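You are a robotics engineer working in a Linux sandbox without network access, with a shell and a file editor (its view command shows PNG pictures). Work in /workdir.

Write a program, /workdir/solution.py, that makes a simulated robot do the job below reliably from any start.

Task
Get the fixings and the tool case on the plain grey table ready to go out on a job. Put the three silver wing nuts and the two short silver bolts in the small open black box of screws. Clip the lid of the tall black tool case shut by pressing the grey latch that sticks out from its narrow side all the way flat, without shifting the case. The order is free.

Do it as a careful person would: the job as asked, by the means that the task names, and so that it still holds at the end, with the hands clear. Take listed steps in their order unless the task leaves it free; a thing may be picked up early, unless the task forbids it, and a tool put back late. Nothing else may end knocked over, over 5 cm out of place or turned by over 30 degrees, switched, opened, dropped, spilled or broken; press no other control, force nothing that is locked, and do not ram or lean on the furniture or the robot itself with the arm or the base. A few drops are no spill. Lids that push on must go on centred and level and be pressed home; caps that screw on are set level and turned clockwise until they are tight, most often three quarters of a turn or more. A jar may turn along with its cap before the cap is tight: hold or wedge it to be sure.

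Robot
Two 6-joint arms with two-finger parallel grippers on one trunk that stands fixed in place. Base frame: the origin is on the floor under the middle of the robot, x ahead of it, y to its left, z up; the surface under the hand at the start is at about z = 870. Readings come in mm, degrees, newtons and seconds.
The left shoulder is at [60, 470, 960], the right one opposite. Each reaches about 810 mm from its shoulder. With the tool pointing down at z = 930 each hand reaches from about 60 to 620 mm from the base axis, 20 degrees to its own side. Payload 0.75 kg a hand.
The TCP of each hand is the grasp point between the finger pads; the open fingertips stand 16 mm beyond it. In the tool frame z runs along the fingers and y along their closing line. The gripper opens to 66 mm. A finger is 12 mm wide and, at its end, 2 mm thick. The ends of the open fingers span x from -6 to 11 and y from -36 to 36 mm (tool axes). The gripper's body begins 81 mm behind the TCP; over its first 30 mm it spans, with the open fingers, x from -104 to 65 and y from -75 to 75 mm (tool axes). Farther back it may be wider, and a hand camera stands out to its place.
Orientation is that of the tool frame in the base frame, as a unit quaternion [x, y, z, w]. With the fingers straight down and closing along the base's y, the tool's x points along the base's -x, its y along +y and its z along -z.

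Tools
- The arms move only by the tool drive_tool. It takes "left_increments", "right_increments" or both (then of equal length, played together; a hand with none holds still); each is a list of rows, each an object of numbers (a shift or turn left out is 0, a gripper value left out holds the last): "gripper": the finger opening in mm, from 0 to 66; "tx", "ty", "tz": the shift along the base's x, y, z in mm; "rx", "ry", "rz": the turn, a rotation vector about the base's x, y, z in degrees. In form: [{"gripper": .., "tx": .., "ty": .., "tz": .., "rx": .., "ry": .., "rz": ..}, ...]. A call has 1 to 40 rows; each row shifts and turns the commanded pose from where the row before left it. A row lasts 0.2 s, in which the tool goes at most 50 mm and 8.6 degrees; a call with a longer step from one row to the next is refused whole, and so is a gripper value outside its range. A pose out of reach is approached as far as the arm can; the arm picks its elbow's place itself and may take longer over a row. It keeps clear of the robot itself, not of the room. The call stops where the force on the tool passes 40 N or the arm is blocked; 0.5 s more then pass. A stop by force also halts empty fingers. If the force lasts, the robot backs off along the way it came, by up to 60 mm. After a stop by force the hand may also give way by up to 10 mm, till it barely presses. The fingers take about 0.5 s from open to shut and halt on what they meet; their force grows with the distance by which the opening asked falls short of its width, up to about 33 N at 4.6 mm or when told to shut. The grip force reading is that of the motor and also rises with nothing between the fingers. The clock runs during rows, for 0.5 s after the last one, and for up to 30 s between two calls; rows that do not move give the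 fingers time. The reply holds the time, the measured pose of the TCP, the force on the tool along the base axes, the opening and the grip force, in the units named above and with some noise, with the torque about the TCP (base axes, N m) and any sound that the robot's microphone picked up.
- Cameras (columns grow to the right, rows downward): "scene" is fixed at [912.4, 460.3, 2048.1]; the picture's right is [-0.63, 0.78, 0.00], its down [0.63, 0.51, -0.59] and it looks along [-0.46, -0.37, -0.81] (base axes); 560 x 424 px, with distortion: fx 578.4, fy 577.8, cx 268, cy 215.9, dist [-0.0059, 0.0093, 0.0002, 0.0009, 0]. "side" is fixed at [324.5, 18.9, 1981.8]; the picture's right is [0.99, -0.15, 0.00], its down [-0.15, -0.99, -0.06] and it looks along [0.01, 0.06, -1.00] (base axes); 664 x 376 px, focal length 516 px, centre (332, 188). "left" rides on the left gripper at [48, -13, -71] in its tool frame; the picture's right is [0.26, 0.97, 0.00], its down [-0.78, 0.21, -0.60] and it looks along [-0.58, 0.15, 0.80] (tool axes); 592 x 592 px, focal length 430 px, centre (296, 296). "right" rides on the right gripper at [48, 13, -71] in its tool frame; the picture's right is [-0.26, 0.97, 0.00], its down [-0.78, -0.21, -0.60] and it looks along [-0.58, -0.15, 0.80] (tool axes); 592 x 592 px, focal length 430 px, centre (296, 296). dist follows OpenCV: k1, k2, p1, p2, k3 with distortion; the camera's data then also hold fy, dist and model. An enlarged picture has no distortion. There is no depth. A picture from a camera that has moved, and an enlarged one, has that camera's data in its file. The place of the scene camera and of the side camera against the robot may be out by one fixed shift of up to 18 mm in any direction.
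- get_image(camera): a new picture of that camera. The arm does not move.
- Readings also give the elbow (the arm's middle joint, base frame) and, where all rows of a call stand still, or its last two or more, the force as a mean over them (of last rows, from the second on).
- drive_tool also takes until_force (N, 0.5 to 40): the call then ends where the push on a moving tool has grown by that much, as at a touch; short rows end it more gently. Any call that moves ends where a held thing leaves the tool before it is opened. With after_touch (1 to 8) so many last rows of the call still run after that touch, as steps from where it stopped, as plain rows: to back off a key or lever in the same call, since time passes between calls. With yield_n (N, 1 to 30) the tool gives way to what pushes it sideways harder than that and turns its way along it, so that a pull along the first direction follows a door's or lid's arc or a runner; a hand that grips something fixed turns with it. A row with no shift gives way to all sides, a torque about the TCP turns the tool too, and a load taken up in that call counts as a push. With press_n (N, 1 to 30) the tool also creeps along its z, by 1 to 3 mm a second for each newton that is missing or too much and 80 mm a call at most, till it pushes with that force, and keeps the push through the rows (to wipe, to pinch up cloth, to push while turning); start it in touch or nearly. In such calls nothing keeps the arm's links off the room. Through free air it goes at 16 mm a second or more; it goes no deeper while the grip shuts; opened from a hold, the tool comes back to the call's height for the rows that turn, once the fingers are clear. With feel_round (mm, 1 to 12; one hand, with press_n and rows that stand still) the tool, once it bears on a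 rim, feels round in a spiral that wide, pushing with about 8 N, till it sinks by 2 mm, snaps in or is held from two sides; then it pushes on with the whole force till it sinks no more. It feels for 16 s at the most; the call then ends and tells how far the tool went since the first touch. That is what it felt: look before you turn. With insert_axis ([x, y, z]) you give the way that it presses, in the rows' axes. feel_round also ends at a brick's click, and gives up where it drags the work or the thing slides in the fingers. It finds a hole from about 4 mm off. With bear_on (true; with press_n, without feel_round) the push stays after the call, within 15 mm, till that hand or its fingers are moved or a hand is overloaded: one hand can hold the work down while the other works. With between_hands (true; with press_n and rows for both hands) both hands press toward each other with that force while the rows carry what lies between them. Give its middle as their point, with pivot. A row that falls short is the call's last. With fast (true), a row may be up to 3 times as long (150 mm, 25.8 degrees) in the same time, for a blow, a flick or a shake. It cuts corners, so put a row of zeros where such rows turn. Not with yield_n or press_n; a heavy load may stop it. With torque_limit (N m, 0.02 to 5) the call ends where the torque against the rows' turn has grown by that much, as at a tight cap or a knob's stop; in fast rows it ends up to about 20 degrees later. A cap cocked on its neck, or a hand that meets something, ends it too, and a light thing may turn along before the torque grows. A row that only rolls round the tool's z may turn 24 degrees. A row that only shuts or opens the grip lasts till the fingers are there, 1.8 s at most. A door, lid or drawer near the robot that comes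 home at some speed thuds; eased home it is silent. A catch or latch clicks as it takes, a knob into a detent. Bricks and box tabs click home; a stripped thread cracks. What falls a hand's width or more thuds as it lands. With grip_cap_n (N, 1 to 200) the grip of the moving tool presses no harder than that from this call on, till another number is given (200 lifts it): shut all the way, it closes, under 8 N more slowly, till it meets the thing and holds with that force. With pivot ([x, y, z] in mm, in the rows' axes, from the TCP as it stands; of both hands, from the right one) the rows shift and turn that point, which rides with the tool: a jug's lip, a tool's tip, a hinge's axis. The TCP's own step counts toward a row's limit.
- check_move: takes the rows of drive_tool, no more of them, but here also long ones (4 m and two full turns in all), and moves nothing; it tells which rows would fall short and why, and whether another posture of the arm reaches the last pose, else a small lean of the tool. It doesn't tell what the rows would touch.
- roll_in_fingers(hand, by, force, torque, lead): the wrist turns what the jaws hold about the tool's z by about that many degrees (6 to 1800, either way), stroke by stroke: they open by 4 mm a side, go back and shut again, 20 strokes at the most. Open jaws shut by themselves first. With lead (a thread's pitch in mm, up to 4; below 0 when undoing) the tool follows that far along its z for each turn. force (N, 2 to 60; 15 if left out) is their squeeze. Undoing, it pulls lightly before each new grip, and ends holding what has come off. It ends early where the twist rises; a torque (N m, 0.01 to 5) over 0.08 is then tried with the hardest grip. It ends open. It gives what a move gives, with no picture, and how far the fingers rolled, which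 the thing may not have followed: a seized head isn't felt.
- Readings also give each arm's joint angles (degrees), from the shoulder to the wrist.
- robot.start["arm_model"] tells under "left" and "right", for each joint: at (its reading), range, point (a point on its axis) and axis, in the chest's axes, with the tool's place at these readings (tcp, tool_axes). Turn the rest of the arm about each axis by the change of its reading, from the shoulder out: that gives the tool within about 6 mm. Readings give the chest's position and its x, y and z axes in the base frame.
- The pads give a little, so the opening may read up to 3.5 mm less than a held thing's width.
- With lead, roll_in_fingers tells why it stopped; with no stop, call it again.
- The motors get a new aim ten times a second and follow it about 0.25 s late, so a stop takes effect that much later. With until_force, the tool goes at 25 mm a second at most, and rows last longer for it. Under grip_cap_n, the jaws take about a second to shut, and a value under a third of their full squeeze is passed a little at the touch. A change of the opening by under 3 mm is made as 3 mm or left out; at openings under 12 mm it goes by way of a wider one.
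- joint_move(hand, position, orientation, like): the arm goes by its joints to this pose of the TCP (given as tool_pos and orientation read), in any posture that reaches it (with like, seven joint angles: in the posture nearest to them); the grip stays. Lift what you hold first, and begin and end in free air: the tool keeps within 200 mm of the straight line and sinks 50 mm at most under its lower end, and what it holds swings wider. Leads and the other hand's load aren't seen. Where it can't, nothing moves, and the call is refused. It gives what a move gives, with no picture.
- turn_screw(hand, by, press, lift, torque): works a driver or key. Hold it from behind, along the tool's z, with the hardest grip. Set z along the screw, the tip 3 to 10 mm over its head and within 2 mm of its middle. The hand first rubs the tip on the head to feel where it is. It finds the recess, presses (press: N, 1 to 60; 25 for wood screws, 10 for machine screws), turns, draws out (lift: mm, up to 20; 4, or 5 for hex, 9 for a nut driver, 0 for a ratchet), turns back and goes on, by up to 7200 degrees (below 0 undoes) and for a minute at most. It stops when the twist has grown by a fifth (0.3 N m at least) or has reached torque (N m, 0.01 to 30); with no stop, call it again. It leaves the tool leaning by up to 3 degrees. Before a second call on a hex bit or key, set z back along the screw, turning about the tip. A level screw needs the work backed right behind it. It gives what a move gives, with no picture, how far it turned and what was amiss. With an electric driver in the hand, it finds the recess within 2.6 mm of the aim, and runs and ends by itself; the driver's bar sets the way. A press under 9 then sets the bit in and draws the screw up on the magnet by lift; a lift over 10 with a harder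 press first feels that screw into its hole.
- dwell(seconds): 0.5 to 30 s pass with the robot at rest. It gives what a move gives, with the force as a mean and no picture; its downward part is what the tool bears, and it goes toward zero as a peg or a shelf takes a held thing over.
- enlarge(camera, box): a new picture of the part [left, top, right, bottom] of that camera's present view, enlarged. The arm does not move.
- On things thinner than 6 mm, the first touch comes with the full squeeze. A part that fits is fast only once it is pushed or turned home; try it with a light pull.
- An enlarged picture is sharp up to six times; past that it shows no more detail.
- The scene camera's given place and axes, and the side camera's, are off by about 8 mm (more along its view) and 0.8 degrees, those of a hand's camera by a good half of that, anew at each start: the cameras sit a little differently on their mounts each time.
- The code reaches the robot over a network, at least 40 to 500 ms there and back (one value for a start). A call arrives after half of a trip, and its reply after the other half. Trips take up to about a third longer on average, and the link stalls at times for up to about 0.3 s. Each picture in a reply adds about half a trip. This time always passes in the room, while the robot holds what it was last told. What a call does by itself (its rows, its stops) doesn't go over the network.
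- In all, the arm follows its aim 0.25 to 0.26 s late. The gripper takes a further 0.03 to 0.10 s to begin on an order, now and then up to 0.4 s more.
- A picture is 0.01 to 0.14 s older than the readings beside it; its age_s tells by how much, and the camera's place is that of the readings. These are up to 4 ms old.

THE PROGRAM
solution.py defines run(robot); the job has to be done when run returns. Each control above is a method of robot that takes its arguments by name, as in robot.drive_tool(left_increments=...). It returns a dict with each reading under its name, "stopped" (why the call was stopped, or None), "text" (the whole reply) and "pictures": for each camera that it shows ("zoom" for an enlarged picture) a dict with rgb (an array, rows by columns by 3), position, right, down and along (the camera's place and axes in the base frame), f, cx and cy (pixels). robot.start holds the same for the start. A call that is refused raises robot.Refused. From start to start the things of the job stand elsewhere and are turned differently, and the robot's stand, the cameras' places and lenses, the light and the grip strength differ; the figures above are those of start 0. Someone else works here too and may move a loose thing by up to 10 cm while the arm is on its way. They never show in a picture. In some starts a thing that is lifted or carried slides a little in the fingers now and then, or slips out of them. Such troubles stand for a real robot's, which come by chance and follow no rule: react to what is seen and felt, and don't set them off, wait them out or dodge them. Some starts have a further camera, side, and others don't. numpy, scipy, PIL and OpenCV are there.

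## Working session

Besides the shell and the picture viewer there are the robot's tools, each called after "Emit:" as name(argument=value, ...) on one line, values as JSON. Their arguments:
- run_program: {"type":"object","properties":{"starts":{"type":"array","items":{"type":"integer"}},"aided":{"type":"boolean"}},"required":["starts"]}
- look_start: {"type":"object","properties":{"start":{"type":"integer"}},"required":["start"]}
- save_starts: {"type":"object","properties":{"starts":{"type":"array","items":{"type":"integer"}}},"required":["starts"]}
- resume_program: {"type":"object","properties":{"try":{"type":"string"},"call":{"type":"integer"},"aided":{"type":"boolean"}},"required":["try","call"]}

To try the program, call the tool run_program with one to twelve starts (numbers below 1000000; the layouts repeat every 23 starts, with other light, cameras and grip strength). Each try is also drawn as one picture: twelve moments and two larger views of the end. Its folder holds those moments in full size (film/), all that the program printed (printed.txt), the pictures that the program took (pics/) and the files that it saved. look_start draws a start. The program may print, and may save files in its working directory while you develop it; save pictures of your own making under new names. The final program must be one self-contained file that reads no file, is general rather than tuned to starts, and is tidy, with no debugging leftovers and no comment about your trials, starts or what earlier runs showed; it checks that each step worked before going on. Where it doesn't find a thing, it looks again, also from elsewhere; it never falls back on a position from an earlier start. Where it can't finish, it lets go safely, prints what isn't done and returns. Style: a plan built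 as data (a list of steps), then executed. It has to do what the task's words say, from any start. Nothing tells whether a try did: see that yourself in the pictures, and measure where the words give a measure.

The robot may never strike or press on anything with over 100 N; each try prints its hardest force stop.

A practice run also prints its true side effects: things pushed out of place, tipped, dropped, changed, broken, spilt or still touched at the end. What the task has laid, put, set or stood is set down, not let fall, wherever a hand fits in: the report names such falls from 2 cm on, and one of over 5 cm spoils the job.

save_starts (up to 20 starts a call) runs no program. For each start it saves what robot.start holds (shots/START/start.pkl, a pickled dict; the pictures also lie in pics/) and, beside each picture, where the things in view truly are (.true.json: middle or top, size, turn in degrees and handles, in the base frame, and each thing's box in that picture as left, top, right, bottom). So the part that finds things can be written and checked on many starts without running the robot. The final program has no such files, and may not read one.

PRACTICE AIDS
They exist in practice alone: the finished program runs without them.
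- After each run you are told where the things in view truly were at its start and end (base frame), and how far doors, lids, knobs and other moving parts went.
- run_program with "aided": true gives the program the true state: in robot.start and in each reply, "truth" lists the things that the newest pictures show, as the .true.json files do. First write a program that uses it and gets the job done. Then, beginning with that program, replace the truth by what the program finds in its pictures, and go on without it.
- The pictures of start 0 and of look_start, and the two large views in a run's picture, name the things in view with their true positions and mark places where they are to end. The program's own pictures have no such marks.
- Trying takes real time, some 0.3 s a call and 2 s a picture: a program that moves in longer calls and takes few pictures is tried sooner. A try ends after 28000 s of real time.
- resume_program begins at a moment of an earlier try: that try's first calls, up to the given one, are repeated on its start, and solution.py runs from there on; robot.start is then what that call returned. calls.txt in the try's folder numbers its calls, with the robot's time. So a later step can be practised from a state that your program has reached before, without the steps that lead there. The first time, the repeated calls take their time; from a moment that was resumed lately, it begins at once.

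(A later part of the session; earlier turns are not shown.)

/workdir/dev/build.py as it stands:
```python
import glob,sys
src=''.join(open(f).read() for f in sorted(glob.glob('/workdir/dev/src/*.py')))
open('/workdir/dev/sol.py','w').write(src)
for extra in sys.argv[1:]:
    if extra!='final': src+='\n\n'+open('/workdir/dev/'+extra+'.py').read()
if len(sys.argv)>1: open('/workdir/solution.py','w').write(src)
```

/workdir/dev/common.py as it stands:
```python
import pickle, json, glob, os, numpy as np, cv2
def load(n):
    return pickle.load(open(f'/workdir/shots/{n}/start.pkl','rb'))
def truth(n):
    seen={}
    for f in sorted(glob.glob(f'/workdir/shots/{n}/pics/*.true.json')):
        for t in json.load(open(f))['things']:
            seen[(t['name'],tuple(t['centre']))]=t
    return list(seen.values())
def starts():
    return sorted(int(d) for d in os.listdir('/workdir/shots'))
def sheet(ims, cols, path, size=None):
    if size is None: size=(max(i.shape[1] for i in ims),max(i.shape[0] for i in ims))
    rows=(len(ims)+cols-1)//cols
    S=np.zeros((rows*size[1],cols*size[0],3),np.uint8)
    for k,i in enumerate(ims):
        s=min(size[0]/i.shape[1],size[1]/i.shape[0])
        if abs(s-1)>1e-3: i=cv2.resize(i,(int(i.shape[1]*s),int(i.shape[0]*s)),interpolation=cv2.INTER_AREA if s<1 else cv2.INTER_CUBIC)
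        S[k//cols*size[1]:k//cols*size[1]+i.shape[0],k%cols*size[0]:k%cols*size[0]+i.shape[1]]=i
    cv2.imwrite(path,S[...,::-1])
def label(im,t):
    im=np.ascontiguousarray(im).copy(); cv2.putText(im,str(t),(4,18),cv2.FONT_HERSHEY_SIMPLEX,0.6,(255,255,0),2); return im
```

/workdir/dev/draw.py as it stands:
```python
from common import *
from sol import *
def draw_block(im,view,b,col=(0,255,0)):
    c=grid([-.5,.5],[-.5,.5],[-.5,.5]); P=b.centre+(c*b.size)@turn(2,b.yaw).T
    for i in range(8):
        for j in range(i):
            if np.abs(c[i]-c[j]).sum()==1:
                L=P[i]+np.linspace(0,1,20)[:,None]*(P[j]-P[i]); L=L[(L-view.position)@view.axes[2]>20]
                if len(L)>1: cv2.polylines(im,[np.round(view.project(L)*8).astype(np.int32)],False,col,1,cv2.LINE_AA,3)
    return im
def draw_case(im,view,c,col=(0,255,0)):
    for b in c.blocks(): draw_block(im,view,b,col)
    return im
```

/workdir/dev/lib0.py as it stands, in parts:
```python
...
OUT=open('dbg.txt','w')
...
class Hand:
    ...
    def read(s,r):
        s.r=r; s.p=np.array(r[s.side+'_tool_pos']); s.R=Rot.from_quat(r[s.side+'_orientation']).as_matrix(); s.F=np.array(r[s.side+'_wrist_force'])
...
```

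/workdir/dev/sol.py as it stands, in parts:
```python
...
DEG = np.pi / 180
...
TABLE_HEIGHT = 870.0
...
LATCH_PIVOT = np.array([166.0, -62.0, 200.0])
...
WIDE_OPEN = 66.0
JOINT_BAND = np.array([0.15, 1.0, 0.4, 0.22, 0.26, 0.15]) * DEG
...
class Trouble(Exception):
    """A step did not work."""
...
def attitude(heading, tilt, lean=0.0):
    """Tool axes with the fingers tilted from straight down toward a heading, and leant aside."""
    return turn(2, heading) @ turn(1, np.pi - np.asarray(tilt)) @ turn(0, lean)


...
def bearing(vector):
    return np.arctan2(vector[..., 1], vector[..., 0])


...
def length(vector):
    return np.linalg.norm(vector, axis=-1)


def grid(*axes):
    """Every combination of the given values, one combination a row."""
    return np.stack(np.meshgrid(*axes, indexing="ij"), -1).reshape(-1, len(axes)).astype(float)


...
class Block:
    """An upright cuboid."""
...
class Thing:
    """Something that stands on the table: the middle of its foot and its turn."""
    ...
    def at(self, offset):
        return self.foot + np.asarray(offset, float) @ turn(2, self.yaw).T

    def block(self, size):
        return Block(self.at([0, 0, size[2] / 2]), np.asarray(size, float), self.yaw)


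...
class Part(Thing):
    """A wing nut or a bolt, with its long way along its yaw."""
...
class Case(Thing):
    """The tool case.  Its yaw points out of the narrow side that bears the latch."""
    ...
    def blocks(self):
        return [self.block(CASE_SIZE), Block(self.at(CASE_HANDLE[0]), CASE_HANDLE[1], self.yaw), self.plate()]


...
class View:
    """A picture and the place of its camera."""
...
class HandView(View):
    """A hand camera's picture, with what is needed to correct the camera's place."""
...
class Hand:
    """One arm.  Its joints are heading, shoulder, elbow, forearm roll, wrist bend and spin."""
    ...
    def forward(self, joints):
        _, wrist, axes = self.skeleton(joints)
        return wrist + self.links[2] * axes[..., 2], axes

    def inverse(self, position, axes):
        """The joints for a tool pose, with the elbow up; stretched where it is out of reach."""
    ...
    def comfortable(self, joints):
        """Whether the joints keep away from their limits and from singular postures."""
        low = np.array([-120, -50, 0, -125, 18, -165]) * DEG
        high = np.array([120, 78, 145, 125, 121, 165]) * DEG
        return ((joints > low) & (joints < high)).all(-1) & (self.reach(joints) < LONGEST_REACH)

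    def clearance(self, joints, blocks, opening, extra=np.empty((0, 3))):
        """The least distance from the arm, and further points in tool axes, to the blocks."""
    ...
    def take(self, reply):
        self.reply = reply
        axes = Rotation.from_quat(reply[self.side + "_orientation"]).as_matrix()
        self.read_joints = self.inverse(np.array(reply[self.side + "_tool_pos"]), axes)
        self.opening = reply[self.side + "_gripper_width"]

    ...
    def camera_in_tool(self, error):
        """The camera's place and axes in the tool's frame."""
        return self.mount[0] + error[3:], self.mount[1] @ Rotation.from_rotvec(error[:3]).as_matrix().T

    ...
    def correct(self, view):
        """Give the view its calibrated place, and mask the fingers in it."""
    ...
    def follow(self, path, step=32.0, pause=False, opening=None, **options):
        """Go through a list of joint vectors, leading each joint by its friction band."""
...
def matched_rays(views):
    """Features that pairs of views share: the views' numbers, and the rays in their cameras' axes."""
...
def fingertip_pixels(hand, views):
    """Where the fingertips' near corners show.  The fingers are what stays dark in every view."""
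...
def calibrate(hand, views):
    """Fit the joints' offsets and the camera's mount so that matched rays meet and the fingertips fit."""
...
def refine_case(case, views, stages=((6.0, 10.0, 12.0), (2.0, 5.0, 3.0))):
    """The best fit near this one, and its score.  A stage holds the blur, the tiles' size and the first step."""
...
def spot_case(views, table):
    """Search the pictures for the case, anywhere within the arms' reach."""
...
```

```bash
cd /workdir/dev
cat > src/70_plan.py <<'E'


# ---------------------------------------------------------------- planning

def first_clear(hand, joints, costs, blocks, margin):
    """The number of the cheapest posture that is comfortable and clear of the blocks, or None."""
    usable = np.flatnonzero(hand.comfortable(joints) & np.isfinite(costs))
    usable = usable[np.argsort(costs[usable])]
    for first in range(0, len(usable), 50):
        batch = usable[first:first + 50]
        clear = batch[hand.clearance(joints[batch], blocks, WIDE_OPEN) > margin]
        if len(clear):
            return clear[0]
    return None


def viewpoint(hand, blocks, target, heading, tilt, distance, margin):
    """A posture near the wished one from which the camera looks straight at the target."""
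    changes = grid(np.arange(-120, 121, 15) * DEG, np.arange(-30, 41, 10) * DEG, [0.8, 1.0, 1.2, 1.5, 1.9])
    axes = attitude(heading + changes[:, 0], tilt + changes[:, 1])
    place, camera_axes = hand.camera_in_tool(hand.mount_error)
    sights = distance * changes[:, 2:] * (axes @ camera_axes[2])
    joints = hand.inverse(target - sights - axes @ place, axes)
    costs = length(np.c_[changes[:, 0], 2 * changes[:, 1], 2 * np.log(changes[:, 2])])
    rays = target - np.linspace(25 / distance, 1, 24)[:, None, None] * sights
    costs[np.min([block.distance(rays).min(0) for block in blocks], 0) < 0] = np.inf
    best = first_clear(hand, joints, costs, blocks, margin)
    if best is None:
        raise Trouble("there is no place to look from")
    return joints[best]


def route(hand, goal, blocks, margin, opening):
    """Joint vectors that lead to the goal and keep clear of the blocks."""
    start, shares = hand.joints, np.linspace(0, 1, 15)[:, None, None]
    ends = hand.clearance(np.array([start, goal]), blocks, opening)
    needed = np.minimum(margin, np.r_[ends[0] + 40 * shares.ravel(), ends[1] + 40 * shares.ravel()[::-1]] - 2)

    def shortfall(vias):
        joints = np.concatenate([start + shares * (vias - start), vias + shares * (goal - vias)])
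        return np.maximum(needed[:, None] - hand.clearance(joints, blocks, opening), 0).max(0)

    if shortfall((start + goal)[None] / 2)[0] == 0:
        return [goal]
    places, axes = hand.forward(np.linspace(start, goal, 5))
    lifts = grid([-140, -70, 0], [-70, 0, 70, 140], [0, 60, 130]) * [1, np.sign(hand.shoulder[1]), 1]
    vias = hand.inverse(places + lifts[:, None], np.broadcast_to(axes, (len(lifts), 5, 3, 3))).reshape(-1, 6)
    vias = vias[hand.comfortable(vias)]
    vias = vias[np.argsort(length(vias - start) + length(vias - goal))]
    for first in range(0, len(vias), 10):
        clear = np.flatnonzero(shortfall(vias[first:first + 10]) == 0)
        if len(clear):
            return [vias[first + clear[0]], goal]
    raise Trouble("there is no clear way for the arm")
E
cat > src/80_job.py <<'E'


# ---------------------------------------------------------------- the job

# Looks at the table: the target in the case's frame, the heading from facing the latch, the tilt, the distance.
TABLE_LOOKS = [
    ([550, 0, 0], 70 * DEG, -10 * DEG, 330),
    ([480, 20, 0], 20 * DEG, 5 * DEG, 350),
    ([400, 40, 0], 115 * DEG, -15 * DEG, 290),
    ([350, 10, 0], -15 * DEG, -10 * DEG, 300),
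    ([270, 40, 0], 70 * DEG, -5 * DEG, 290),
    ([250, -10, 0], 20 * DEG, 10 * DEG, 320),
]
LATCH_LOOKS = [
    ([160, -10, 170], 35 * DEG, 30 * DEG, 290),
    ([160, -20, 185], -5 * DEG, 45 * DEG, 270),
]


class Job:
    """What is known of the things, and the steps that are done to them."""

    def __init__(self, robot):
        self.robot = robot
        self.table = TABLE_HEIGHT
        self.case = self.box = self.hand = self.helper = None
        self.parts, self.views = [], []
        self.margin = 70.0

    def fixtures(self):
        return self.case.blocks() + [Block(np.array([0, 0, self.table - 500]), np.array([4e3, 4e3, 1e3]))]

    def obstacles(self):
        return self.fixtures() + [Block(np.array([0, 0, self.table]), np.array([4e3, 4e3, 2 * 40.0]))]

    def travel(self, hand, goal, opening=None):
        path = route(hand, goal, self.obstacles(), min(self.margin, 40.0), WIDE_OPEN)
        if hand.follow(path, opening=opening):
            raise Trouble("the arm met something on its way")

    def look_from(self, looks):
        views = []
        for target, heading, tilt, distance in looks:
            self.travel(self.hand, viewpoint(self.hand, self.obstacles(), self.case.at(target),
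                                             self.case.yaw + np.pi + heading, tilt, distance, self.margin), WIDE_OPEN)
            views.append(self.hand.look())
        return views

    def find_case(self):
        self.case = spot_case([View(self.robot.start["pictures"]["scene"])], self.table)
        sides = ("left", "right") if self.case.foot[1] < 0 else ("right", "left")
        self.hand, self.helper = (Hand(self.robot, side) for side in sides)

    def park_helper(self):
        hand = self.helper
        rest = hand.inverse(hand.shoulder + [150, 0, 190], attitude(0, 0))
        position, axes = hand.pose
        if hand.clearance(hand.joints, self.case.blocks(), WIDE_OPEN) < 100:
            hand.follow([hand.inverse(position + [-110, 0, 0], axes)])
        self.travel(hand, rest)

    def survey(self):
        self.views = self.look_from(TABLE_LOOKS + LATCH_LOOKS)
        calibrate(self.hand, self.views)
E
cat > devtail.py <<'E'
import pickle, traceback
LOG=[]; OUT=open('dbg.txt','w')
np.set_printoptions(precision=1,suppress=True,linewidth=200)
def say(*a): print(*a,file=OUT,flush=True)
class Proxy:
    def __init__(s,robot): s.r=robot; s.start=robot.start; s.Refused=robot.Refused; LOG.append(('start',{},robot.start)); s.n=0
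    def __getattr__(s,name):
        def f(**k):
            r=getattr(s.r,name)(**k); s.n+=1
            q=dict(r); q['pictures']={c:dict(p,rgb=cv2.imencode('.png',p['rgb'])[1]) for c,p in r.get('pictures',{}).items()}
            LOG.append((name,k,q))
            if 't' in r:
                h='right' if 'right_increments' in k and 'left_increments' not in k else 'left'
                extra=[l for l in r['text'].split('\n') if not l.startswith(('t:','left_','right_','chest','left joints','right joints','truth'))]
                say(' ',s.n,h[0],'t%.0f'%r['t'],len(k.get(h+'_increments',[])),{a:b for a,b in k.items() if 'increments' not in a} or '',r[h+'_tool_pos'],'F',r[h+'_wrist_force'],'w',r[h+'_gripper_width'],r[h+'_gripper_force'],r['stopped'] or '',extra or '')
            else: say(' ',s.n,name,k)
            return r
        return f
def note(key,value): LOG.append(('note',key,value))
def save(): pickle.dump(LOG,open('log.pkl','wb'))
E
cat > exp_survey.py <<'E'
def run(robot):
    job=Job(Proxy(robot))
    try:
        job.find_case(); say(job.case); note('case',job.case.__dict__)
        job.park_helper(); job.survey(); h=job.hand
        say('off',h.offsets/DEG,h.mount_error)
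        job.case,_=refine_case(job.case,job.views); say(job.case, job.case.at(LATCH_PIVOT))
    except Exception: say(traceback.format_exc()); print('EXC')
    finally: save()
E
cat > fake.py <<'E'
# offline kinematic stand-in: only for checking planners (no pictures of its own)
from common import *
import sol
from sol import *
class Fake:
    class Refused(Exception): pass
    def __init__(s,n):
        s.start=load(n); s.r={k:v for k,v in s.start.items() if k not in('pictures','arm_model')}; s.rows=0; s.calls=0
    def drive_tool(s,left_increments=None,right_increments=None,**k):
        s.calls+=1; r=dict(s.r,stopped=None)
        for h,rows in(('left',left_increments),('right',right_increments)):
            for row in rows or []:
                s.rows+=1
                r[h+'_tool_pos']=np.array(r[h+'_tool_pos'])+[row.get(a,0) for a in('tx','ty','tz')]
                r[h+'_orientation']=(Rotation.from_rotvec([row.get(a,0) for a in('rx','ry','rz')],degrees=True)*Rotation.from_quat(r[h+'_orientation'])).as_quat()
                if 'gripper' in row: r[h+'_gripper_width']=row['gripper']
        s.r=r; return r
    def get_image(s,camera): return {'pictures':{camera:s.start['pictures'][camera]}}
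sol.JOINT_BAND[:]=0; sol.SHOULDER_SAG=0
def true_case(n):
    T=[t for t in truth(n) if t['name']=='black tool case'][0]
    return Case(np.array([T['centre'][0]+25,T['centre'][1]-4,870.]),np.pi/2,70*DEG)
def true_parts(n): return [Part(np.array(t['centre'][:2]+[870.]),t['yaw']*DEG,1,t['name']=='wing nut') for t in truth(n) if t['name'] in('wing nut','short hex bolt')]
def true_box(n): return [Thing(np.array(t['centre'][:2]+[870.]),t['yaw']*DEG) for t in truth(n) if t['name']=='box of wood screws'][0]
E
python3 build.py; python3 - <<'E'
from fake import *
import time
np.set_printoptions(precision=0,suppress=True,linewidth=200)
for n in [0,3,13,4,7,10]:
    f=Fake(n); j=Job(f); t0=time.time(); j.find_case(); j.park_helper(); print(n,j.case.foot,f.rows,f.calls)
    for look in TABLE_LOOKS+LATCH_LOOKS:
        r0=f.rows; j.look_from([look]); p,a=j.hand.pose
        if n in(0,7): print('   ',p,j.hand.joints/DEG,'hd',round(bearing(a[:,1])/DEG-90),'tilt',round(np.degrees(np.arccos(-a[2,2]))),f.rows-r0)
    print('  rows',f.rows,time.time()-t0)
E
```

```text
0 [ 473. -182.  870.] 5 2Traceback (most recent call last):
  File "<stdin>", line 7, in <module>
  File "/workdir/dev/sol.py", line 644, in look_from
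    self.travel(self.hand, viewpoint(self.hand, self.obstacles(), self.case.at(target),
                           ~~~~~~~~~^^^^^^^^^^^^^^^^^^^^^^^^^^^^^^^^^^^^^^^^^^^^^^^^^^^
                                     self.case.yaw + np.pi + heading, tilt, distance, self.margin), WIDE_OPEN)
                                     ^^^^^^^^^^^^^^^^^^^^^^^^^^^^^^^^^^^^^^^^^^^^^^^^^^^^^^^^^^^^^
  File "/workdir/dev/sol.py", line 575, in viewpoint
    raise Trouble("there is no place to look from")
sol.Trouble: there is no place to look from
```

```bash
cd /workdir/dev; python3 - <<'E'
s=open('src/70_plan.py').read()
s=s.replace("""    rays = target - np.linspace(25 / distance, 1, 24)[:, None, None] * sights
    costs[np.min([block.distance(rays).min(0) for block in blocks], 0) < 0] = np.inf
""","""    rays = target - np.linspace(0, 1, 30)[:, None, None] * sights
    for block in blocks:
        if block.distance(target) > 1:
            costs[block.distance(rays).min(0) < 0] = np.inf
""")
open('src/70_plan.py','w').write(s)
E
cat > t_views.py <<'E'
from fake import *
import time
np.set_printoptions(precision=0,suppress=True,linewidth=200)
for n in range(23):
    f=Fake(n); j=Job(f); t0=time.time(); j.find_case(); j.park_helper(); print(n,j.case.foot,f.rows,f.calls,end='')
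    for look in TABLE_LOOKS+LATCH_LOOKS:
        r0=f.rows; j.look_from([look]); p,a=j.hand.pose
        if n in(0,7): print('\n   ',p,j.hand.joints/DEG,'hd',round(bearing(a[:,1])/DEG-90),'tilt',round(np.degrees(np.arctan2(a[2,0],a[2,2]))%360-180),f.rows-r0,end='')
    print('  rows',f.rows,round(time.time()-t0,1))
E
python3 build.py; python3 t_views.py
```

```text
0 [ 473. -182.  870.] 5 2
    [ 369.  370. 1085.] [-18.  11.  75.   0. 104.   3.] hd -21 tilt -10 5
    [ 366.  447. 1065.] [-1.  0. 90. -5. 88. 70.] hd -71 tilt 5 9
    [ 386.  159. 1056.] [-38.  35.  48. -14. 104. -64.] hd 24 tilt -15 17
    [ 462.  267. 1058.] [-31.  32.  52.  10.  99.  76.] hd -106 tilt -10 18
    [ 311.  140. 1020.] [-53.  19.  77.   2.  79. -18.] hd -36 tilt 5 12
    [ 398.  213. 1029.] [-34.  18.  76.  -6.  77.  37.] hd -71 tilt 10 7
    [ 356.  112. 1120.] [-49.  13.  71.  -4.  67.   8.] hd -56 tilt 30 5
    [ 485.  158. 1081.] [-21.  34.  54. -44.  81.  78.] hd -96 tilt 45 9  rows 87 0.8
1 [ 466. -156.  870.] 5 2  rows 92 0.8
2 [ 477. -177.  870.] 5 2  rows 88 0.8
3 [ 476. -306.  870.] 18 2  rows 91 0.9
4 [ 536. -256.  870.] 5 2  rows 74 0.8
5 [ 476. -185.  870.] 5 2  rows 88 0.9
6 [ 478. -193.  870.] 5 2  rows 89 0.8
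7 [ 490. -203.  870.] 5 2
    [ 391.  351. 1085.] [-20.  17.  68.   0. 105.   1.] hd -21 tilt -10 9
    [ 389.  427. 1065.] [-5.  5. 86. -5. 88. 67.] hd -71 tilt 5 9
    [ 405.  140. 1056.] [-38.  43.  35. -14. 109. -66.] hd 24 tilt -15 17
    [ 484.  247. 1058.] [-32.  39.  40.  10. 103.  77.] hd -106 tilt -10 18
    [ 331.  122. 1020.] [-53.  24.  70.   1.  81. -17.] hd -36 tilt 5 12
    [ 419.  193. 1028.] [-35.  24.  69.  -6.  79.  37.] hd -71 tilt 10 7
    [ 376.   93. 1120.] [-48.  18.  64.  -4.  68.   8.] hd -56 tilt 30 5
    [ 506.  138. 1081.] [-23.  41.  43. -43.  83.  74.] hd -96 tilt 45 9  rows 91 0.8
8 [ 477. -244.  870.] 5 2  rows 85 0.8
9 [ 412. -288.  870.] 9 2  rows 90 1.1
10 [ 441. -303.  870.] 10 2  rows 89 0.9
11 [ 479. -282.  870.] 9 2  rows 84 0.8
12 [ 476. -285.  870.] 9 2  rows 90 0.8
13 [ 418. -279.  870.] 25 2  rows 107 1.1
14 [ 479. -179.  870.] 5 2  rows 89 0.9
15 [ 481. -306.  870.] 9 2  rows 80 1.0
16 [ 467. -234.  870.] 5 2  rows 88 1.0
17 [ 473. -237.  870.] 5 2  rows 84 0.9
18 [ 457. -255.  870.] 5 2  rows 88 0.9
19 [ 479. -228.  870.] 5 2  rows 87 1.0
20 [ 477. -203.  870.] 5 2  rows 87 0.9
21 [ 483. -243.  870.] 5 2  rows 84 0.9
22 [ 478. -169.  870.] 5 2  rows 90 1.0
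```

```bash
cd /workdir/dev; python3 build.py devtail exp_survey; ls ../runs
```

```text
003_start0
004_start0
004_start1
004_start8
005_start0
006_start0
007_start11
007_start4
```

Emit:
run_program(starts=[3,13,4,7,10,21])

```text
start 3: the program ran to its end; ended at 31 s after 18 calls; force stops 0; side effects: none; picture: runs/008_start3/film.png
truly, at the start (base frame, mm): wing nut middle [503.0, 97.0, 880.0], turned 48.0 degrees; box of wood screws middle [422.0, 40.0, 896.0], turned 108.0 degrees; wing nut middle [388.0, 235.0, 880.0], turned 142.0 degrees; wing nut middle [485.0, -73.0, 880.0], turned -130.0 degrees; short hex bolt middle [347.0, 162.0, 874.0], turned -90.0 degrees; short hex bolt middle [313.0, 42.0, 874.0], turned -90.0 degrees; tool case catch middle [528.0, -95.0, 1070.0], turned to 70.0 degrees (shut 0.0, open 80.0); black tool case middle [445.0, -286.0, 1090.0], turned 90.0 degrees; tool case lid middle [551.0, -291.0, 1072.0], turned to 0.6 degrees (shut 0.0, open 170.0)
truly, at the end (base frame, mm): wing nut middle [503.0, 97.0, 880.0], turned 48.0 degrees; box of wood screws middle [422.0, 40.0, 896.0], turned 108.0 degrees; wing nut middle [388.0, 235.0, 880.0], turned 142.0 degrees; wing nut middle [485.0, -73.0, 880.0], turned -130.0 degrees; short hex bolt middle [347.0, 162.0, 874.0], turned -90.0 degrees; short hex bolt middle [313.0, 42.0, 874.0], turned -90.0 degrees; tool case catch middle [528.0, -95.0, 1070.0], turned to 70.0 degrees (shut 0.0, open 80.0); black tool case middle [445.0, -286.0, 1090.0], turned 90.0 degrees; tool case lid middle [551.0, -291.0, 1072.0], turned to 0.6 degrees (shut 0.0, open 170.0); middle outfeed drawer middle [364.0, 124.0, 726.0], slid to 0.0 (shut 0.0, open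 220.0)
truly, parts that move: tool case catch turns from 0 (shut) to 80 (open) degrees: 70 at the start, 70 to 70 on the way, 70 at the end; tool case lid turns from 0 (shut) to 170 (open) degrees: 0.6 at the start, 0.6 to 0.6 on the way, 0.6 at the end; middle outfeed drawer slides from 0 (shut) to 220 (open) mm: 0 at the start, 0 to 0 on the way, 0 at the end
EXC

start 13: the program ran to its end; ended at 32 s after 18 calls; force stops 0; side effects: none; picture: runs/008_start13/film.png
truly, at the start (base frame, mm): wing nut middle [283.0, 92.0, 880.0], turned 127.0 degrees; box of wood screws middle [383.0, 57.0, 896.0], turned 30.0 degrees; wing nut middle [417.0, 297.0, 880.0], turned -35.0 degrees; wing nut middle [324.0, -30.0, 880.0], turned 14.0 degrees; short hex bolt middle [297.0, 162.0, 874.0], turned -90.0 degrees; short hex bolt middle [263.0, 42.0, 874.0], turned -90.0 degrees; tool case catch middle [475.0, -95.0, 1070.0], turned to 70.0 degrees (shut 0.0, open 80.0); black tool case middle [395.0, -286.0, 1090.0], turned 90.0 degrees; tool case lid middle [499.0, -291.0, 1072.0], turned to 0.0 degrees (shut 0.0, open 170.0)
truly, at the end (base frame, mm): wing nut middle [283.0, 92.0, 880.0], turned 127.0 degrees; box of wood screws middle [383.0, 57.0, 896.0], turned 30.0 degrees; wing nut middle [417.0, 297.0, 880.0], turned -35.0 degrees; wing nut middle [324.0, -30.0, 880.0], turned 14.0 degrees; short hex bolt middle [297.0, 162.0, 874.0], turned -90.0 degrees; short hex bolt middle [263.0, 42.0, 874.0], turned -90.0 degrees; tool case catch middle [475.0, -95.0, 1070.0], turned to 70.0 degrees (shut 0.0, open 80.0); black tool case middle [395.0, -286.0, 1090.0], turned 90.0 degrees; tool case lid middle [499.0, -291.0,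 1072.0], turned to 0.0 degrees (shut 0.0, open 170.0); left magnet knob middle [573.0, -475.0, 921.0], turned to 0.0 degrees (shut 0.0, open 180.0); push block middle [612.0, 413.0, 931.0], turned -127.0 degrees; right outfeed drawer middle [314.0, -387.0, 726.0], slid to 0.0 (shut 0.0, open 220.0)
truly, parts that move: tool case catch turns from 0 (shut) to 80 (open) degrees: 70 at the start, 70 to 70 on the way, 70 at the end; tool case lid turns from 0 (shut) to 170 (open) degrees: 0 at the start, 0 to 0 on the way, 0 at the end; left magnet knob turns from 0 (shut) to 180 (open) degrees: 0 at the start, 0 to 0 on the way, 0 at the end; right outfeed drawer slides from 0 (shut) to 220 (open) mm: 0 at the start, 0 to 0 on the way, 0 at the end
EXC

start 4: the program ran to its end; ended at 26 s after 18 calls; force stops 0; side effects: none; picture: runs/008_start4/film.png
truly, at the start (base frame, mm): wing nut middle [366.0, 254.0, 880.0], turned 135.0 degrees; box of wood screws middle [482.0, 55.0, 896.0], turned 121.0 degrees; wing nut middle [571.0, 279.0, 880.0], turned 20.0 degrees; wing nut middle [426.0, -41.0, 880.0], turned -177.0 degrees; short hex bolt middle [397.0, 162.0, 874.0], turned -90.0 degrees; short hex bolt middle [363.0, 42.0, 874.0], turned -90.0 degrees; tool case catch middle [575.0, -95.0, 1070.0], turned to 70.0 degrees (shut 0.0, open 80.0); black tool case middle [495.0, -286.0, 1090.0], turned 90.0 degrees; tool case lid middle [599.0, -291.0, 1072.0], turned to 0.0 degrees (shut 0.0, open 170.0); left magnet knob middle [673.0, -475.0, 921.0], turned to 0.0 degrees (shut 0.0, open 180.0)
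truly, at the end (base frame, mm): wing nut middle [366.0, 254.0, 880.0], turned 135.0 degrees; box of wood screws middle [482.0, 55.0, 896.0], turned 121.0 degrees; wing nut middle [571.0, 279.0, 880.0], turned 20.0 degrees; wing nut middle [426.0, -41.0, 880.0], turned -177.0 degrees; short hex bolt middle [397.0, 162.0, 874.0], turned -90.0 degrees; short hex bolt middle [363.0, 42.0, 874.0], turned -90.0 degrees; tool case catch middle [575.0, -95.0, 1070.0], turned to 70.0 degrees (shut 0.0, open 80.0); black tool case middle [495.0, -286.0, 1090.0], turned 90.0 degrees; middle outfeed drawer middle [414.0, 124.0, 726.0], slid to 0.0 (shut 0.0, open 220.0); tool case lid middle [599.0, -291.0, 1072.0], turned to 0.0 degrees (shut 0.0, open 170.0); push block middle [712.0, 413.0, 931.0], turned -127.0 degrees
truly, parts that move: tool case catch turns from 0 (shut) to 80 (open) degrees: 70 at the start, 70 to 70 on the way, 70 at the end; tool case lid turns from 0 (shut) to 170 (open) degrees: 0 at the start, 0 to 0 on the way, 0 at the end; left magnet knob turns from 0 (shut) to 180 (open) degrees: 0 at the start, 0 to 0 on the way, 0 at the end; middle outfeed drawer slides from 0 (shut) to 220 (open) mm: 0 at the start, 0 to 0 on the way, 0 at the end; left outfeed drawer slides from 0 (shut) to 220 (open) mm: 0 at the start, 0 to 0 on the way, 0 at the end

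start 7: the program ran to its end; ended at 27 s after 18 calls; force stops 0; side effects: none; picture: runs/008_start7/film.png
truly, at the start (base frame, mm): wing nut middle [276.0, 148.0, 880.0], turned 145.0 degrees; box of wood screws middle [396.0, 88.0, 896.0], turned -103.0 degrees; wing nut middle [413.0, 248.0, 880.0], turned 100.0 degrees; wing nut middle [504.0, -26.0, 880.0], turned -37.0 degrees; short hex bolt middle [347.0, 212.0, 874.0], turned -90.0 degrees; short hex bolt middle [313.0, 92.0, 874.0], turned -90.0 degrees; tool case catch middle [525.0, -45.0, 1070.0], turned to 70.0 degrees (shut 0.0, open 80.0); black tool case middle [445.0, -236.0, 1090.0], turned 90.0 degrees; tool case lid middle [549.0, -241.0, 1072.0], turned to 0.0 degrees (shut 0.0, open 170.0); left magnet knob middle [623.0, -425.0, 921.0], turned to 0.0 degrees (shut 0.0, open 180.0); magnetic board comb middle [628.0, -507.0, 882.0], slid to 0.0 (shut 0.0, open 9.0)
truly, at the end (base frame, mm): wing nut middle [276.0, 148.0, 880.0], turned 145.0 degrees; box of wood screws middle [396.0, 88.0, 896.0], turned -103.0 degrees; wing nut middle [413.0, 248.0, 880.0], turned 100.0 degrees; wing nut middle [504.0, -26.0, 880.0], turned -37.0 degrees; short hex bolt middle [347.0, 212.0, 874.0], turned -90.0 degrees; short hex bolt middle [313.0, 92.0, 874.0], turned -90.0 degrees; tool case catch middle [525.0, -45.0, 1070.0], turned to 70.0 degrees (shut 0.0, open 80.0); black tool case middle [445.0, -236.0, 1090.0], turned 90.0 degrees; tool case lid middle [549.0, -241.0, 1072.0], turned to 0.0 degrees (shut 0.0, open 170.0); push block middle [662.0, 463.0, 931.0], turned -127.0 degrees
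truly, parts that move: tool case catch turns from 0 (shut) to 80 (open) degrees: 70 at the start, 70 to 70 on the way, 70 at the end; tool case lid turns from 0 (shut) to 170 (open) degrees: 0 at the start, 0 to 0 on the way, 0 at the end; left magnet knob turns from 0 (shut) to 180 (open) degrees: 0 at the start, 0 to 0 on the way, 0 at the end; magnetic board comb slides from 0 (shut) to 9 (open) mm: 0 at the start, 0 to 0 on the way, 0 at the end; middle outfeed drawer slides from 0 (shut) to 220 (open) mm: 0 at the start, 0 to 0 on the way, 0 at the end

start 10: the program ran to its end; ended at 27 s after 18 calls; force stops 0; side effects: none; picture: runs/008_start10/film.png
truly, at the start (base frame, mm): wing nut middle [290.0, 84.0, 880.0], turned 7.0 degrees; box of wood screws middle [443.0, 133.0, 896.0], turned 104.0 degrees; wing nut middle [471.0, 261.0, 880.0], turned -73.0 degrees; wing nut middle [416.0, -62.0, 880.0], turned 81.0 degrees; short hex bolt middle [297.0, 162.0, 874.0], turned -90.0 degrees; short hex bolt middle [263.0, 42.0, 874.0], turned -90.0 degrees; tool case catch middle [475.0, -95.0, 1070.0], turned to 70.0 degrees (shut 0.0, open 80.0); black tool case middle [395.0, -286.0, 1090.0], turned 90.0 degrees; tool case lid middle [499.0, -291.0, 1072.0], turned to 0.0 degrees (shut 0.0, open 170.0); left magnet knob middle [573.0, -475.0, 921.0], turned to 0.0 degrees (shut 0.0, open 180.0); magnetic board comb middle [578.0, -557.0, 882.0], slid to 0.0 (shut 0.0, open 9.0); large magnetic feather board middle [621.0, -501.0, 890.0], turned -39.0 degrees; right magnet knob middle [656.0, -543.0, 921.0], turned to 0.0 degrees (shut 0.0, open 180.0)
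truly, at the end (base frame, mm): wing nut middle [290.0, 84.0, 880.0], turned 7.0 degrees; box of wood screws middle [443.0, 133.0, 896.0], turned 104.0 degrees; wing nut middle [471.0, 261.0, 880.0], turned -73.0 degrees; wing nut middle [416.0, -62.0, 880.0], turned 81.0 degrees; short hex bolt middle [297.0, 162.0, 874.0], turned -90.0 degrees; short hex bolt middle [263.0, 42.0, 874.0], turned -90.0 degrees; tool case catch middle [475.0, -95.0, 1070.0], turned to 70.0 degrees (shut 0.0, open 80.0); black tool case middle [395.0, -286.0, 1090.0], turned 90.0 degrees; tool case lid middle [499.0, -291.0, 1072.0], turned to 0.0 degrees (shut 0.0, open 170.0); left magnet knob middle [573.0, -475.0, 921.0], turned to 0.0 degrees (shut 0.0, open 180.0); right outfeed drawer middle [314.0, -387.0, 726.0], slid to 0.0 (shut 0.0, open 220.0); push block middle [612.0, 413.0, 931.0], turned -127.0 degrees; red insert plate middle [805.0, -104.0, 863.0], turned -90.0 degrees
truly, parts that move: tool case catch turns from 0 (shut) to 80 (open) degrees: 70 at the start, 70 to 70 on the way, 70 at the end; tool case lid turns from 0 (shut) to 170 (open) degrees: 0 at the start, 0 to 0 on the way, 0 at the end; left magnet knob turns from 0 (shut) to 180 (open) degrees: 0 at the start, 0 to 0 on the way, 0 at the end; magnetic board comb slides from 0 (shut) to 9 (open) mm: 0 at the start, 0 to 0 on the way, 0 at the end; right magnet knob turns from 0 (shut) to 180 (open) degrees: 0 at the start, 0 to 0 on the way, 0 at the end; right outfeed drawer slides from 0 (shut) to 220 (open) mm: 0 at the start, 0 to 0 on the way, 0 at the end
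EXC

start 21: the program ran to its end; ended at 29 s after 18 calls; force stops 0; side effects: none; picture: runs/008_start21/film.png
truly, at the start (base frame, mm): wing nut middle [431.0, 76.0, 880.0], turned -127.0 degrees; box of wood screws middle [488.0, 200.0, 896.0], turned -2.0 degrees; wing nut middle [408.0, 314.0, 880.0], turned -160.0 degrees; wing nut middle [532.0, 73.0, 880.0], turned -119.0 degrees; short hex bolt middle [347.0, 212.0, 874.0], turned -90.0 degrees; short hex bolt middle [313.0, 92.0, 874.0], turned -90.0 degrees; tool case catch middle [525.0, -45.0, 1070.0], turned to 70.0 degrees (shut 0.0, open 80.0); black tool case middle [445.0, -236.0, 1090.0], turned 90.0 degrees; tool case lid middle [549.0, -241.0, 1072.0], turned to 0.0 degrees (shut 0.0, open 170.0); left magnet knob middle [623.0, -425.0, 921.0], turned to 0.0 degrees (shut 0.0, open 180.0); magnetic board comb middle [628.0, -507.0, 882.0], slid to 0.0 (shut 0.0, open 9.0)
truly, at the end (base frame, mm): wing nut middle [431.0, 76.0, 880.0], turned -127.0 degrees; box of wood screws middle [488.0, 200.0, 896.0], turned -2.0 degrees; wing nut middle [408.0, 314.0, 880.0], turned -160.0 degrees; wing nut middle [532.0, 73.0, 880.0], turned -119.0 degrees; short hex bolt middle [347.0, 212.0, 874.0], turned -90.0 degrees; short hex bolt middle [313.0, 92.0, 874.0], turned -90.0 degrees; tool case catch middle [525.0, -45.0, 1070.0], turned to 70.0 degrees (shut 0.0, open 80.0); black tool case middle [445.0, -236.0, 1090.0], turned 90.0 degrees; tool case lid middle [549.0, -241.0, 1072.0], turned to 0.0 degrees (shut 0.0, open 170.0); push block middle [662.0, 463.0, 931.0], turned -127.0 degrees
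truly, parts that move: tool case catch turns from 0 (shut) to 80 (open) degrees: 70 at the start, 70 to 70 on the way, 70 at the end; tool case lid turns from 0 (shut) to 170 (open) degrees: 0 at the start, 0 to 0 on the way, 0 at the end; left magnet knob turns from 0 (shut) to 180 (open) degrees: 0 at the start, 0 to 0 on the way, 0 at the end; magnetic board comb slides from 0 (shut) to 9 (open) mm: 0 at the start, 0 to 0 on the way, 0 at the end; middle outfeed drawer slides from 0 (shut) to 220 (open) mm: 0 at the start, 0 to 0 on the way, 0 at the end
EXC
```

```bash
cd /workdir; cat runs/008_start3/dbg.txt | cut -c1-170; tail -qn2 runs/008_start{13,4,7,10,21}/dbg.txt; cd dev; cat > logs.py <<'E'
from draw import *
import sol
class Stub:
    def __init__(s,start): s.start=start
def read(run):
    L=pickle.load(open(f'/workdir/runs/{run}/log.pkl','rb'))
    for name,k,r in L[1:]:
        if name!='note':
            for p in r.get('pictures',{}).values():
                if p['rgb'].ndim<3: p['rgb']=cv2.imdecode(p['rgb'],1)
    return L
def hand_views(run,side='left'):
    L=read(run); h=Hand(Stub(L[0][2]),side); V=[]
    for i,(name,k,r) in enumerate(L[1:]):
        if name=='note': continue
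        if 't' in r: h.take(r)
        if side in r.get('pictures',{}): V.append(h.correct(HandView(r['pictures'][side],h.read_joints,h.opening)))
    return h,V
def number(run): return int(run.split('start')[1])
E
python3 - <<'E'
from logs import *
h,V=hand_views('008_start3')
sheet([v.rgb for v in V],4,'/workdir/view/a.png',(444,444))
E
```

```text
Case(foot=array([ 476. , -306.2,  870. ]), yaw=np.float64(1.5514198948502205), opening=np.float64(1.1389890863165237))
  1 r t2 4  [158.8, -110.0, 1174.5] F [5.8, 17.5, 13.3] w 66.0 0.0  
  2 r t6 14  [207.4, -469.5, 1151.7] F [6.6, 1.5, 9.4] w 66.0 0.1  
  3 l t8 6  [372.5, 245.9, 1081.8] F [18.5, -12.7, 8.7] w 66.0 0.1  
  4 get_image {'camera': 'left'}
  5 l t11 8  [369.3, 323.8, 1064.5] F [13.5, -6.7, 7.0] w 66.0 0.0  
  6 get_image {'camera': 'left'}
  7 l t15 13  [335.8, 75.3, 1040.6] F [-14.6, 20.3, -10.9] w 66.0 0.1  
  8 get_image {'camera': 'left'}
  9 l t19 15  [475.0, 174.9, 1037.8] F [-12.3, 7.7, -3.2] w 66.0 0.0  
  10 get_image {'camera': 'left'}
  11 l t23 12  [316.0, 17.2, 1015.8] F [12.9, -23.9, 7.5] w 66.0 0.1  
  12 get_image {'camera': 'left'}
  13 l t26 7  [401.6, 89.9, 1027.7] F [19.1, -19.6, 6.4] w 66.0 0.1  
  14 get_image {'camera': 'left'}
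  15 l t28 5  [359.6, -10.8, 1117.3] F [-0.6, 0.4, -6.4] w 66.0 0.2  
  16 get_image {'camera': 'left'}
  17 l t31 7  [443.6, 24.9, 1080.2] F [19.6, -16.0, 5.6] w 66.0 0.1  
  18 get_image {'camera': 'left'}
Traceback (most recent call last):
  File "solution.py", line 695, in run
    job.park_helper(); job.survey(); h=job.hand
                       ~~~~~~~~~~^^
  File "solution.py", line 666, in survey
    calibrate(self.hand, self.views)
    ~~~~~~~~~^^^^^^^^^^^^^^^^^^^^^^^
  File "solution.py", line 478, in calibrate
    raise Trouble("the hand camera could not be calibrated")
<run_path>.Trouble: the hand camera could not be calibrated

<run_path>.Trouble: the hand camera could not be calibrated

off [ 0.   0.3  0.2 -0.   0.4  0.9] [-0.  -0.  -0.   2.   2.3 -3.3]
Case(foot=array([ 516.9, -288.3,  870. ]), yaw=np.float64(1.558438302271109), opening=np.float64(1.104082083277653)) [ 580.9 -123.1 1070. ]
off [ 0.  -0.2 -0.  -2.6 -0.3  2. ] [-0.  -0.  -0.  -3.  -3.2  4.1]
Case(foot=array([ 460.3, -249.6,  870. ]), yaw=np.float64(1.560623220078749), opening=np.float64(1.206329763865412)) [ 524.   -84.2 1070. ]
<run_path>.Trouble: the hand camera could not be calibrated

<run_path>.Trouble: the hand camera could not be calibrated
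```

View /workdir/view/a.png

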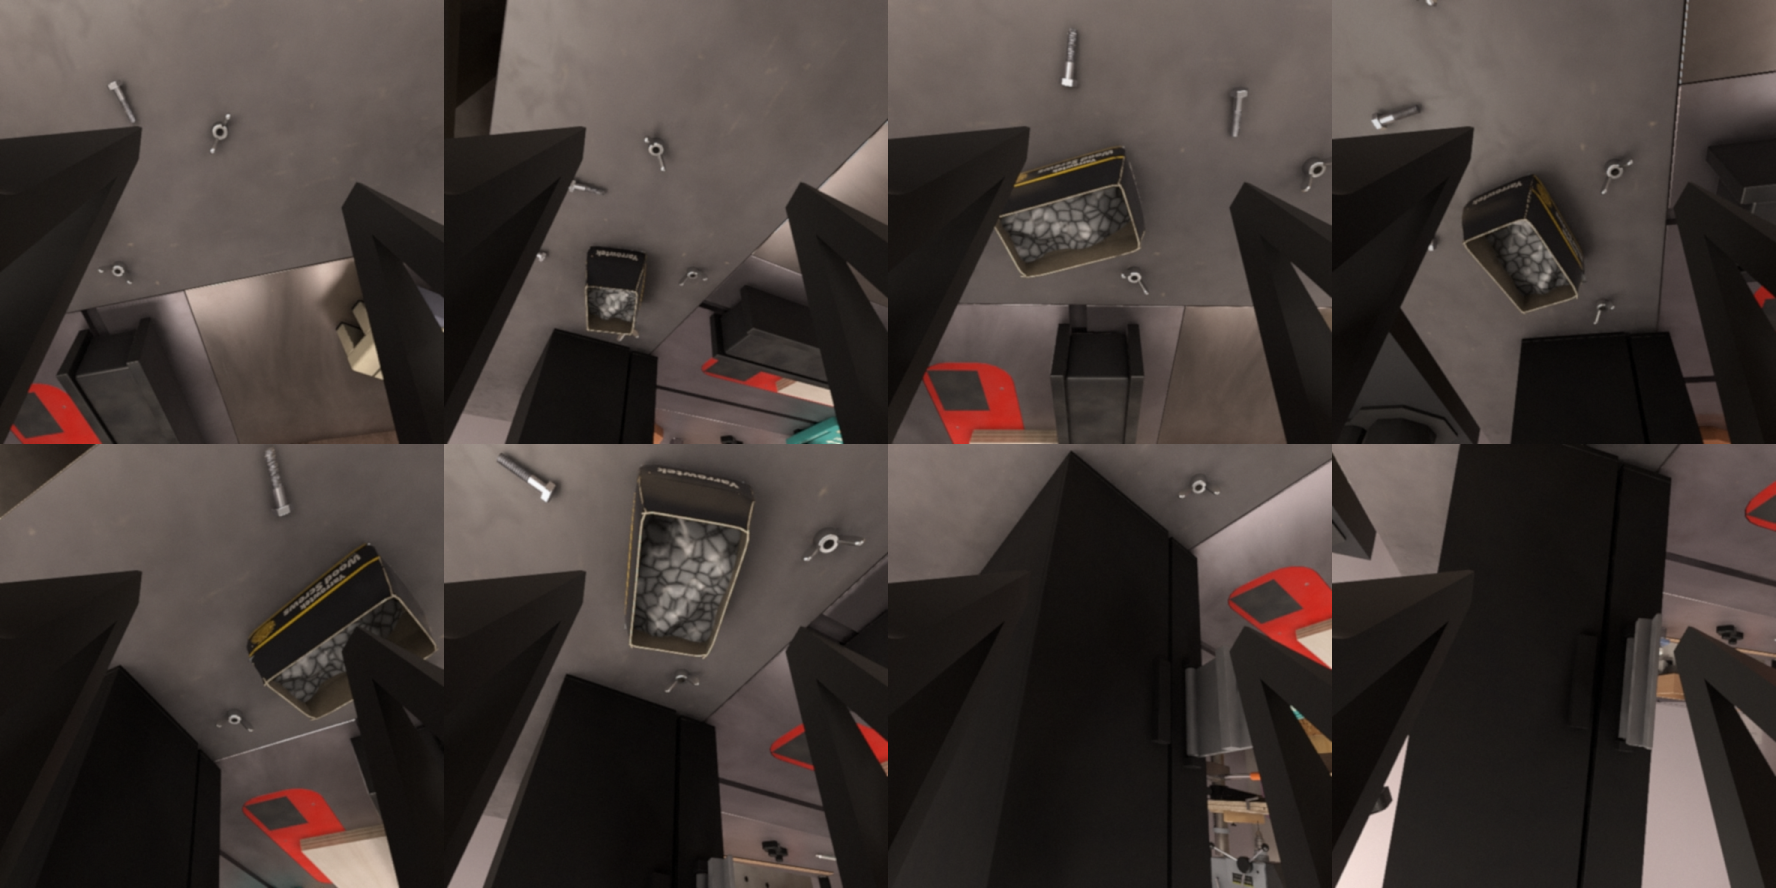

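```bash
cd /workdir/dev; cat > t_cal.py <<'E'
from logs import *
import time,sys
np.set_printoptions(precision=1,suppress=True,linewidth=200)
for run in sorted(os.listdir('../runs')):
    if not run.startswith('008'): continue
    h,V=hand_views(run); a,b,_,_=matched_rays(V); print(run,len(a),np.bincount(np.r_[a,b],minlength=8),fingertip_pixels(h,V).ravel())
E
python3 t_cal.py
```

```text
008_start10 221 [47 36 70 44 72 88 46 39] [157.1 200.9 442.1 268.9]
008_start13 278 [ 43  55  89  84  85 114  52  34] [154.4 176.9 449.9 248.9]
008_start21 376 [ 74 123  91  94 106 145  62  57] [148.9 146.9 459.1 227.4]
008_start3 443 [ 84 110 162  89 108 118 156  59] [187.9 169.6 475.1 242.9]
008_start4 463 [ 42 128 129 138 151 153  95  90] [143.1 164.1 422.9 234.4]
008_start7 403 [ 21 128  88  86 113 167 109  94] [159.6 163.1 462.1 238.9]
```

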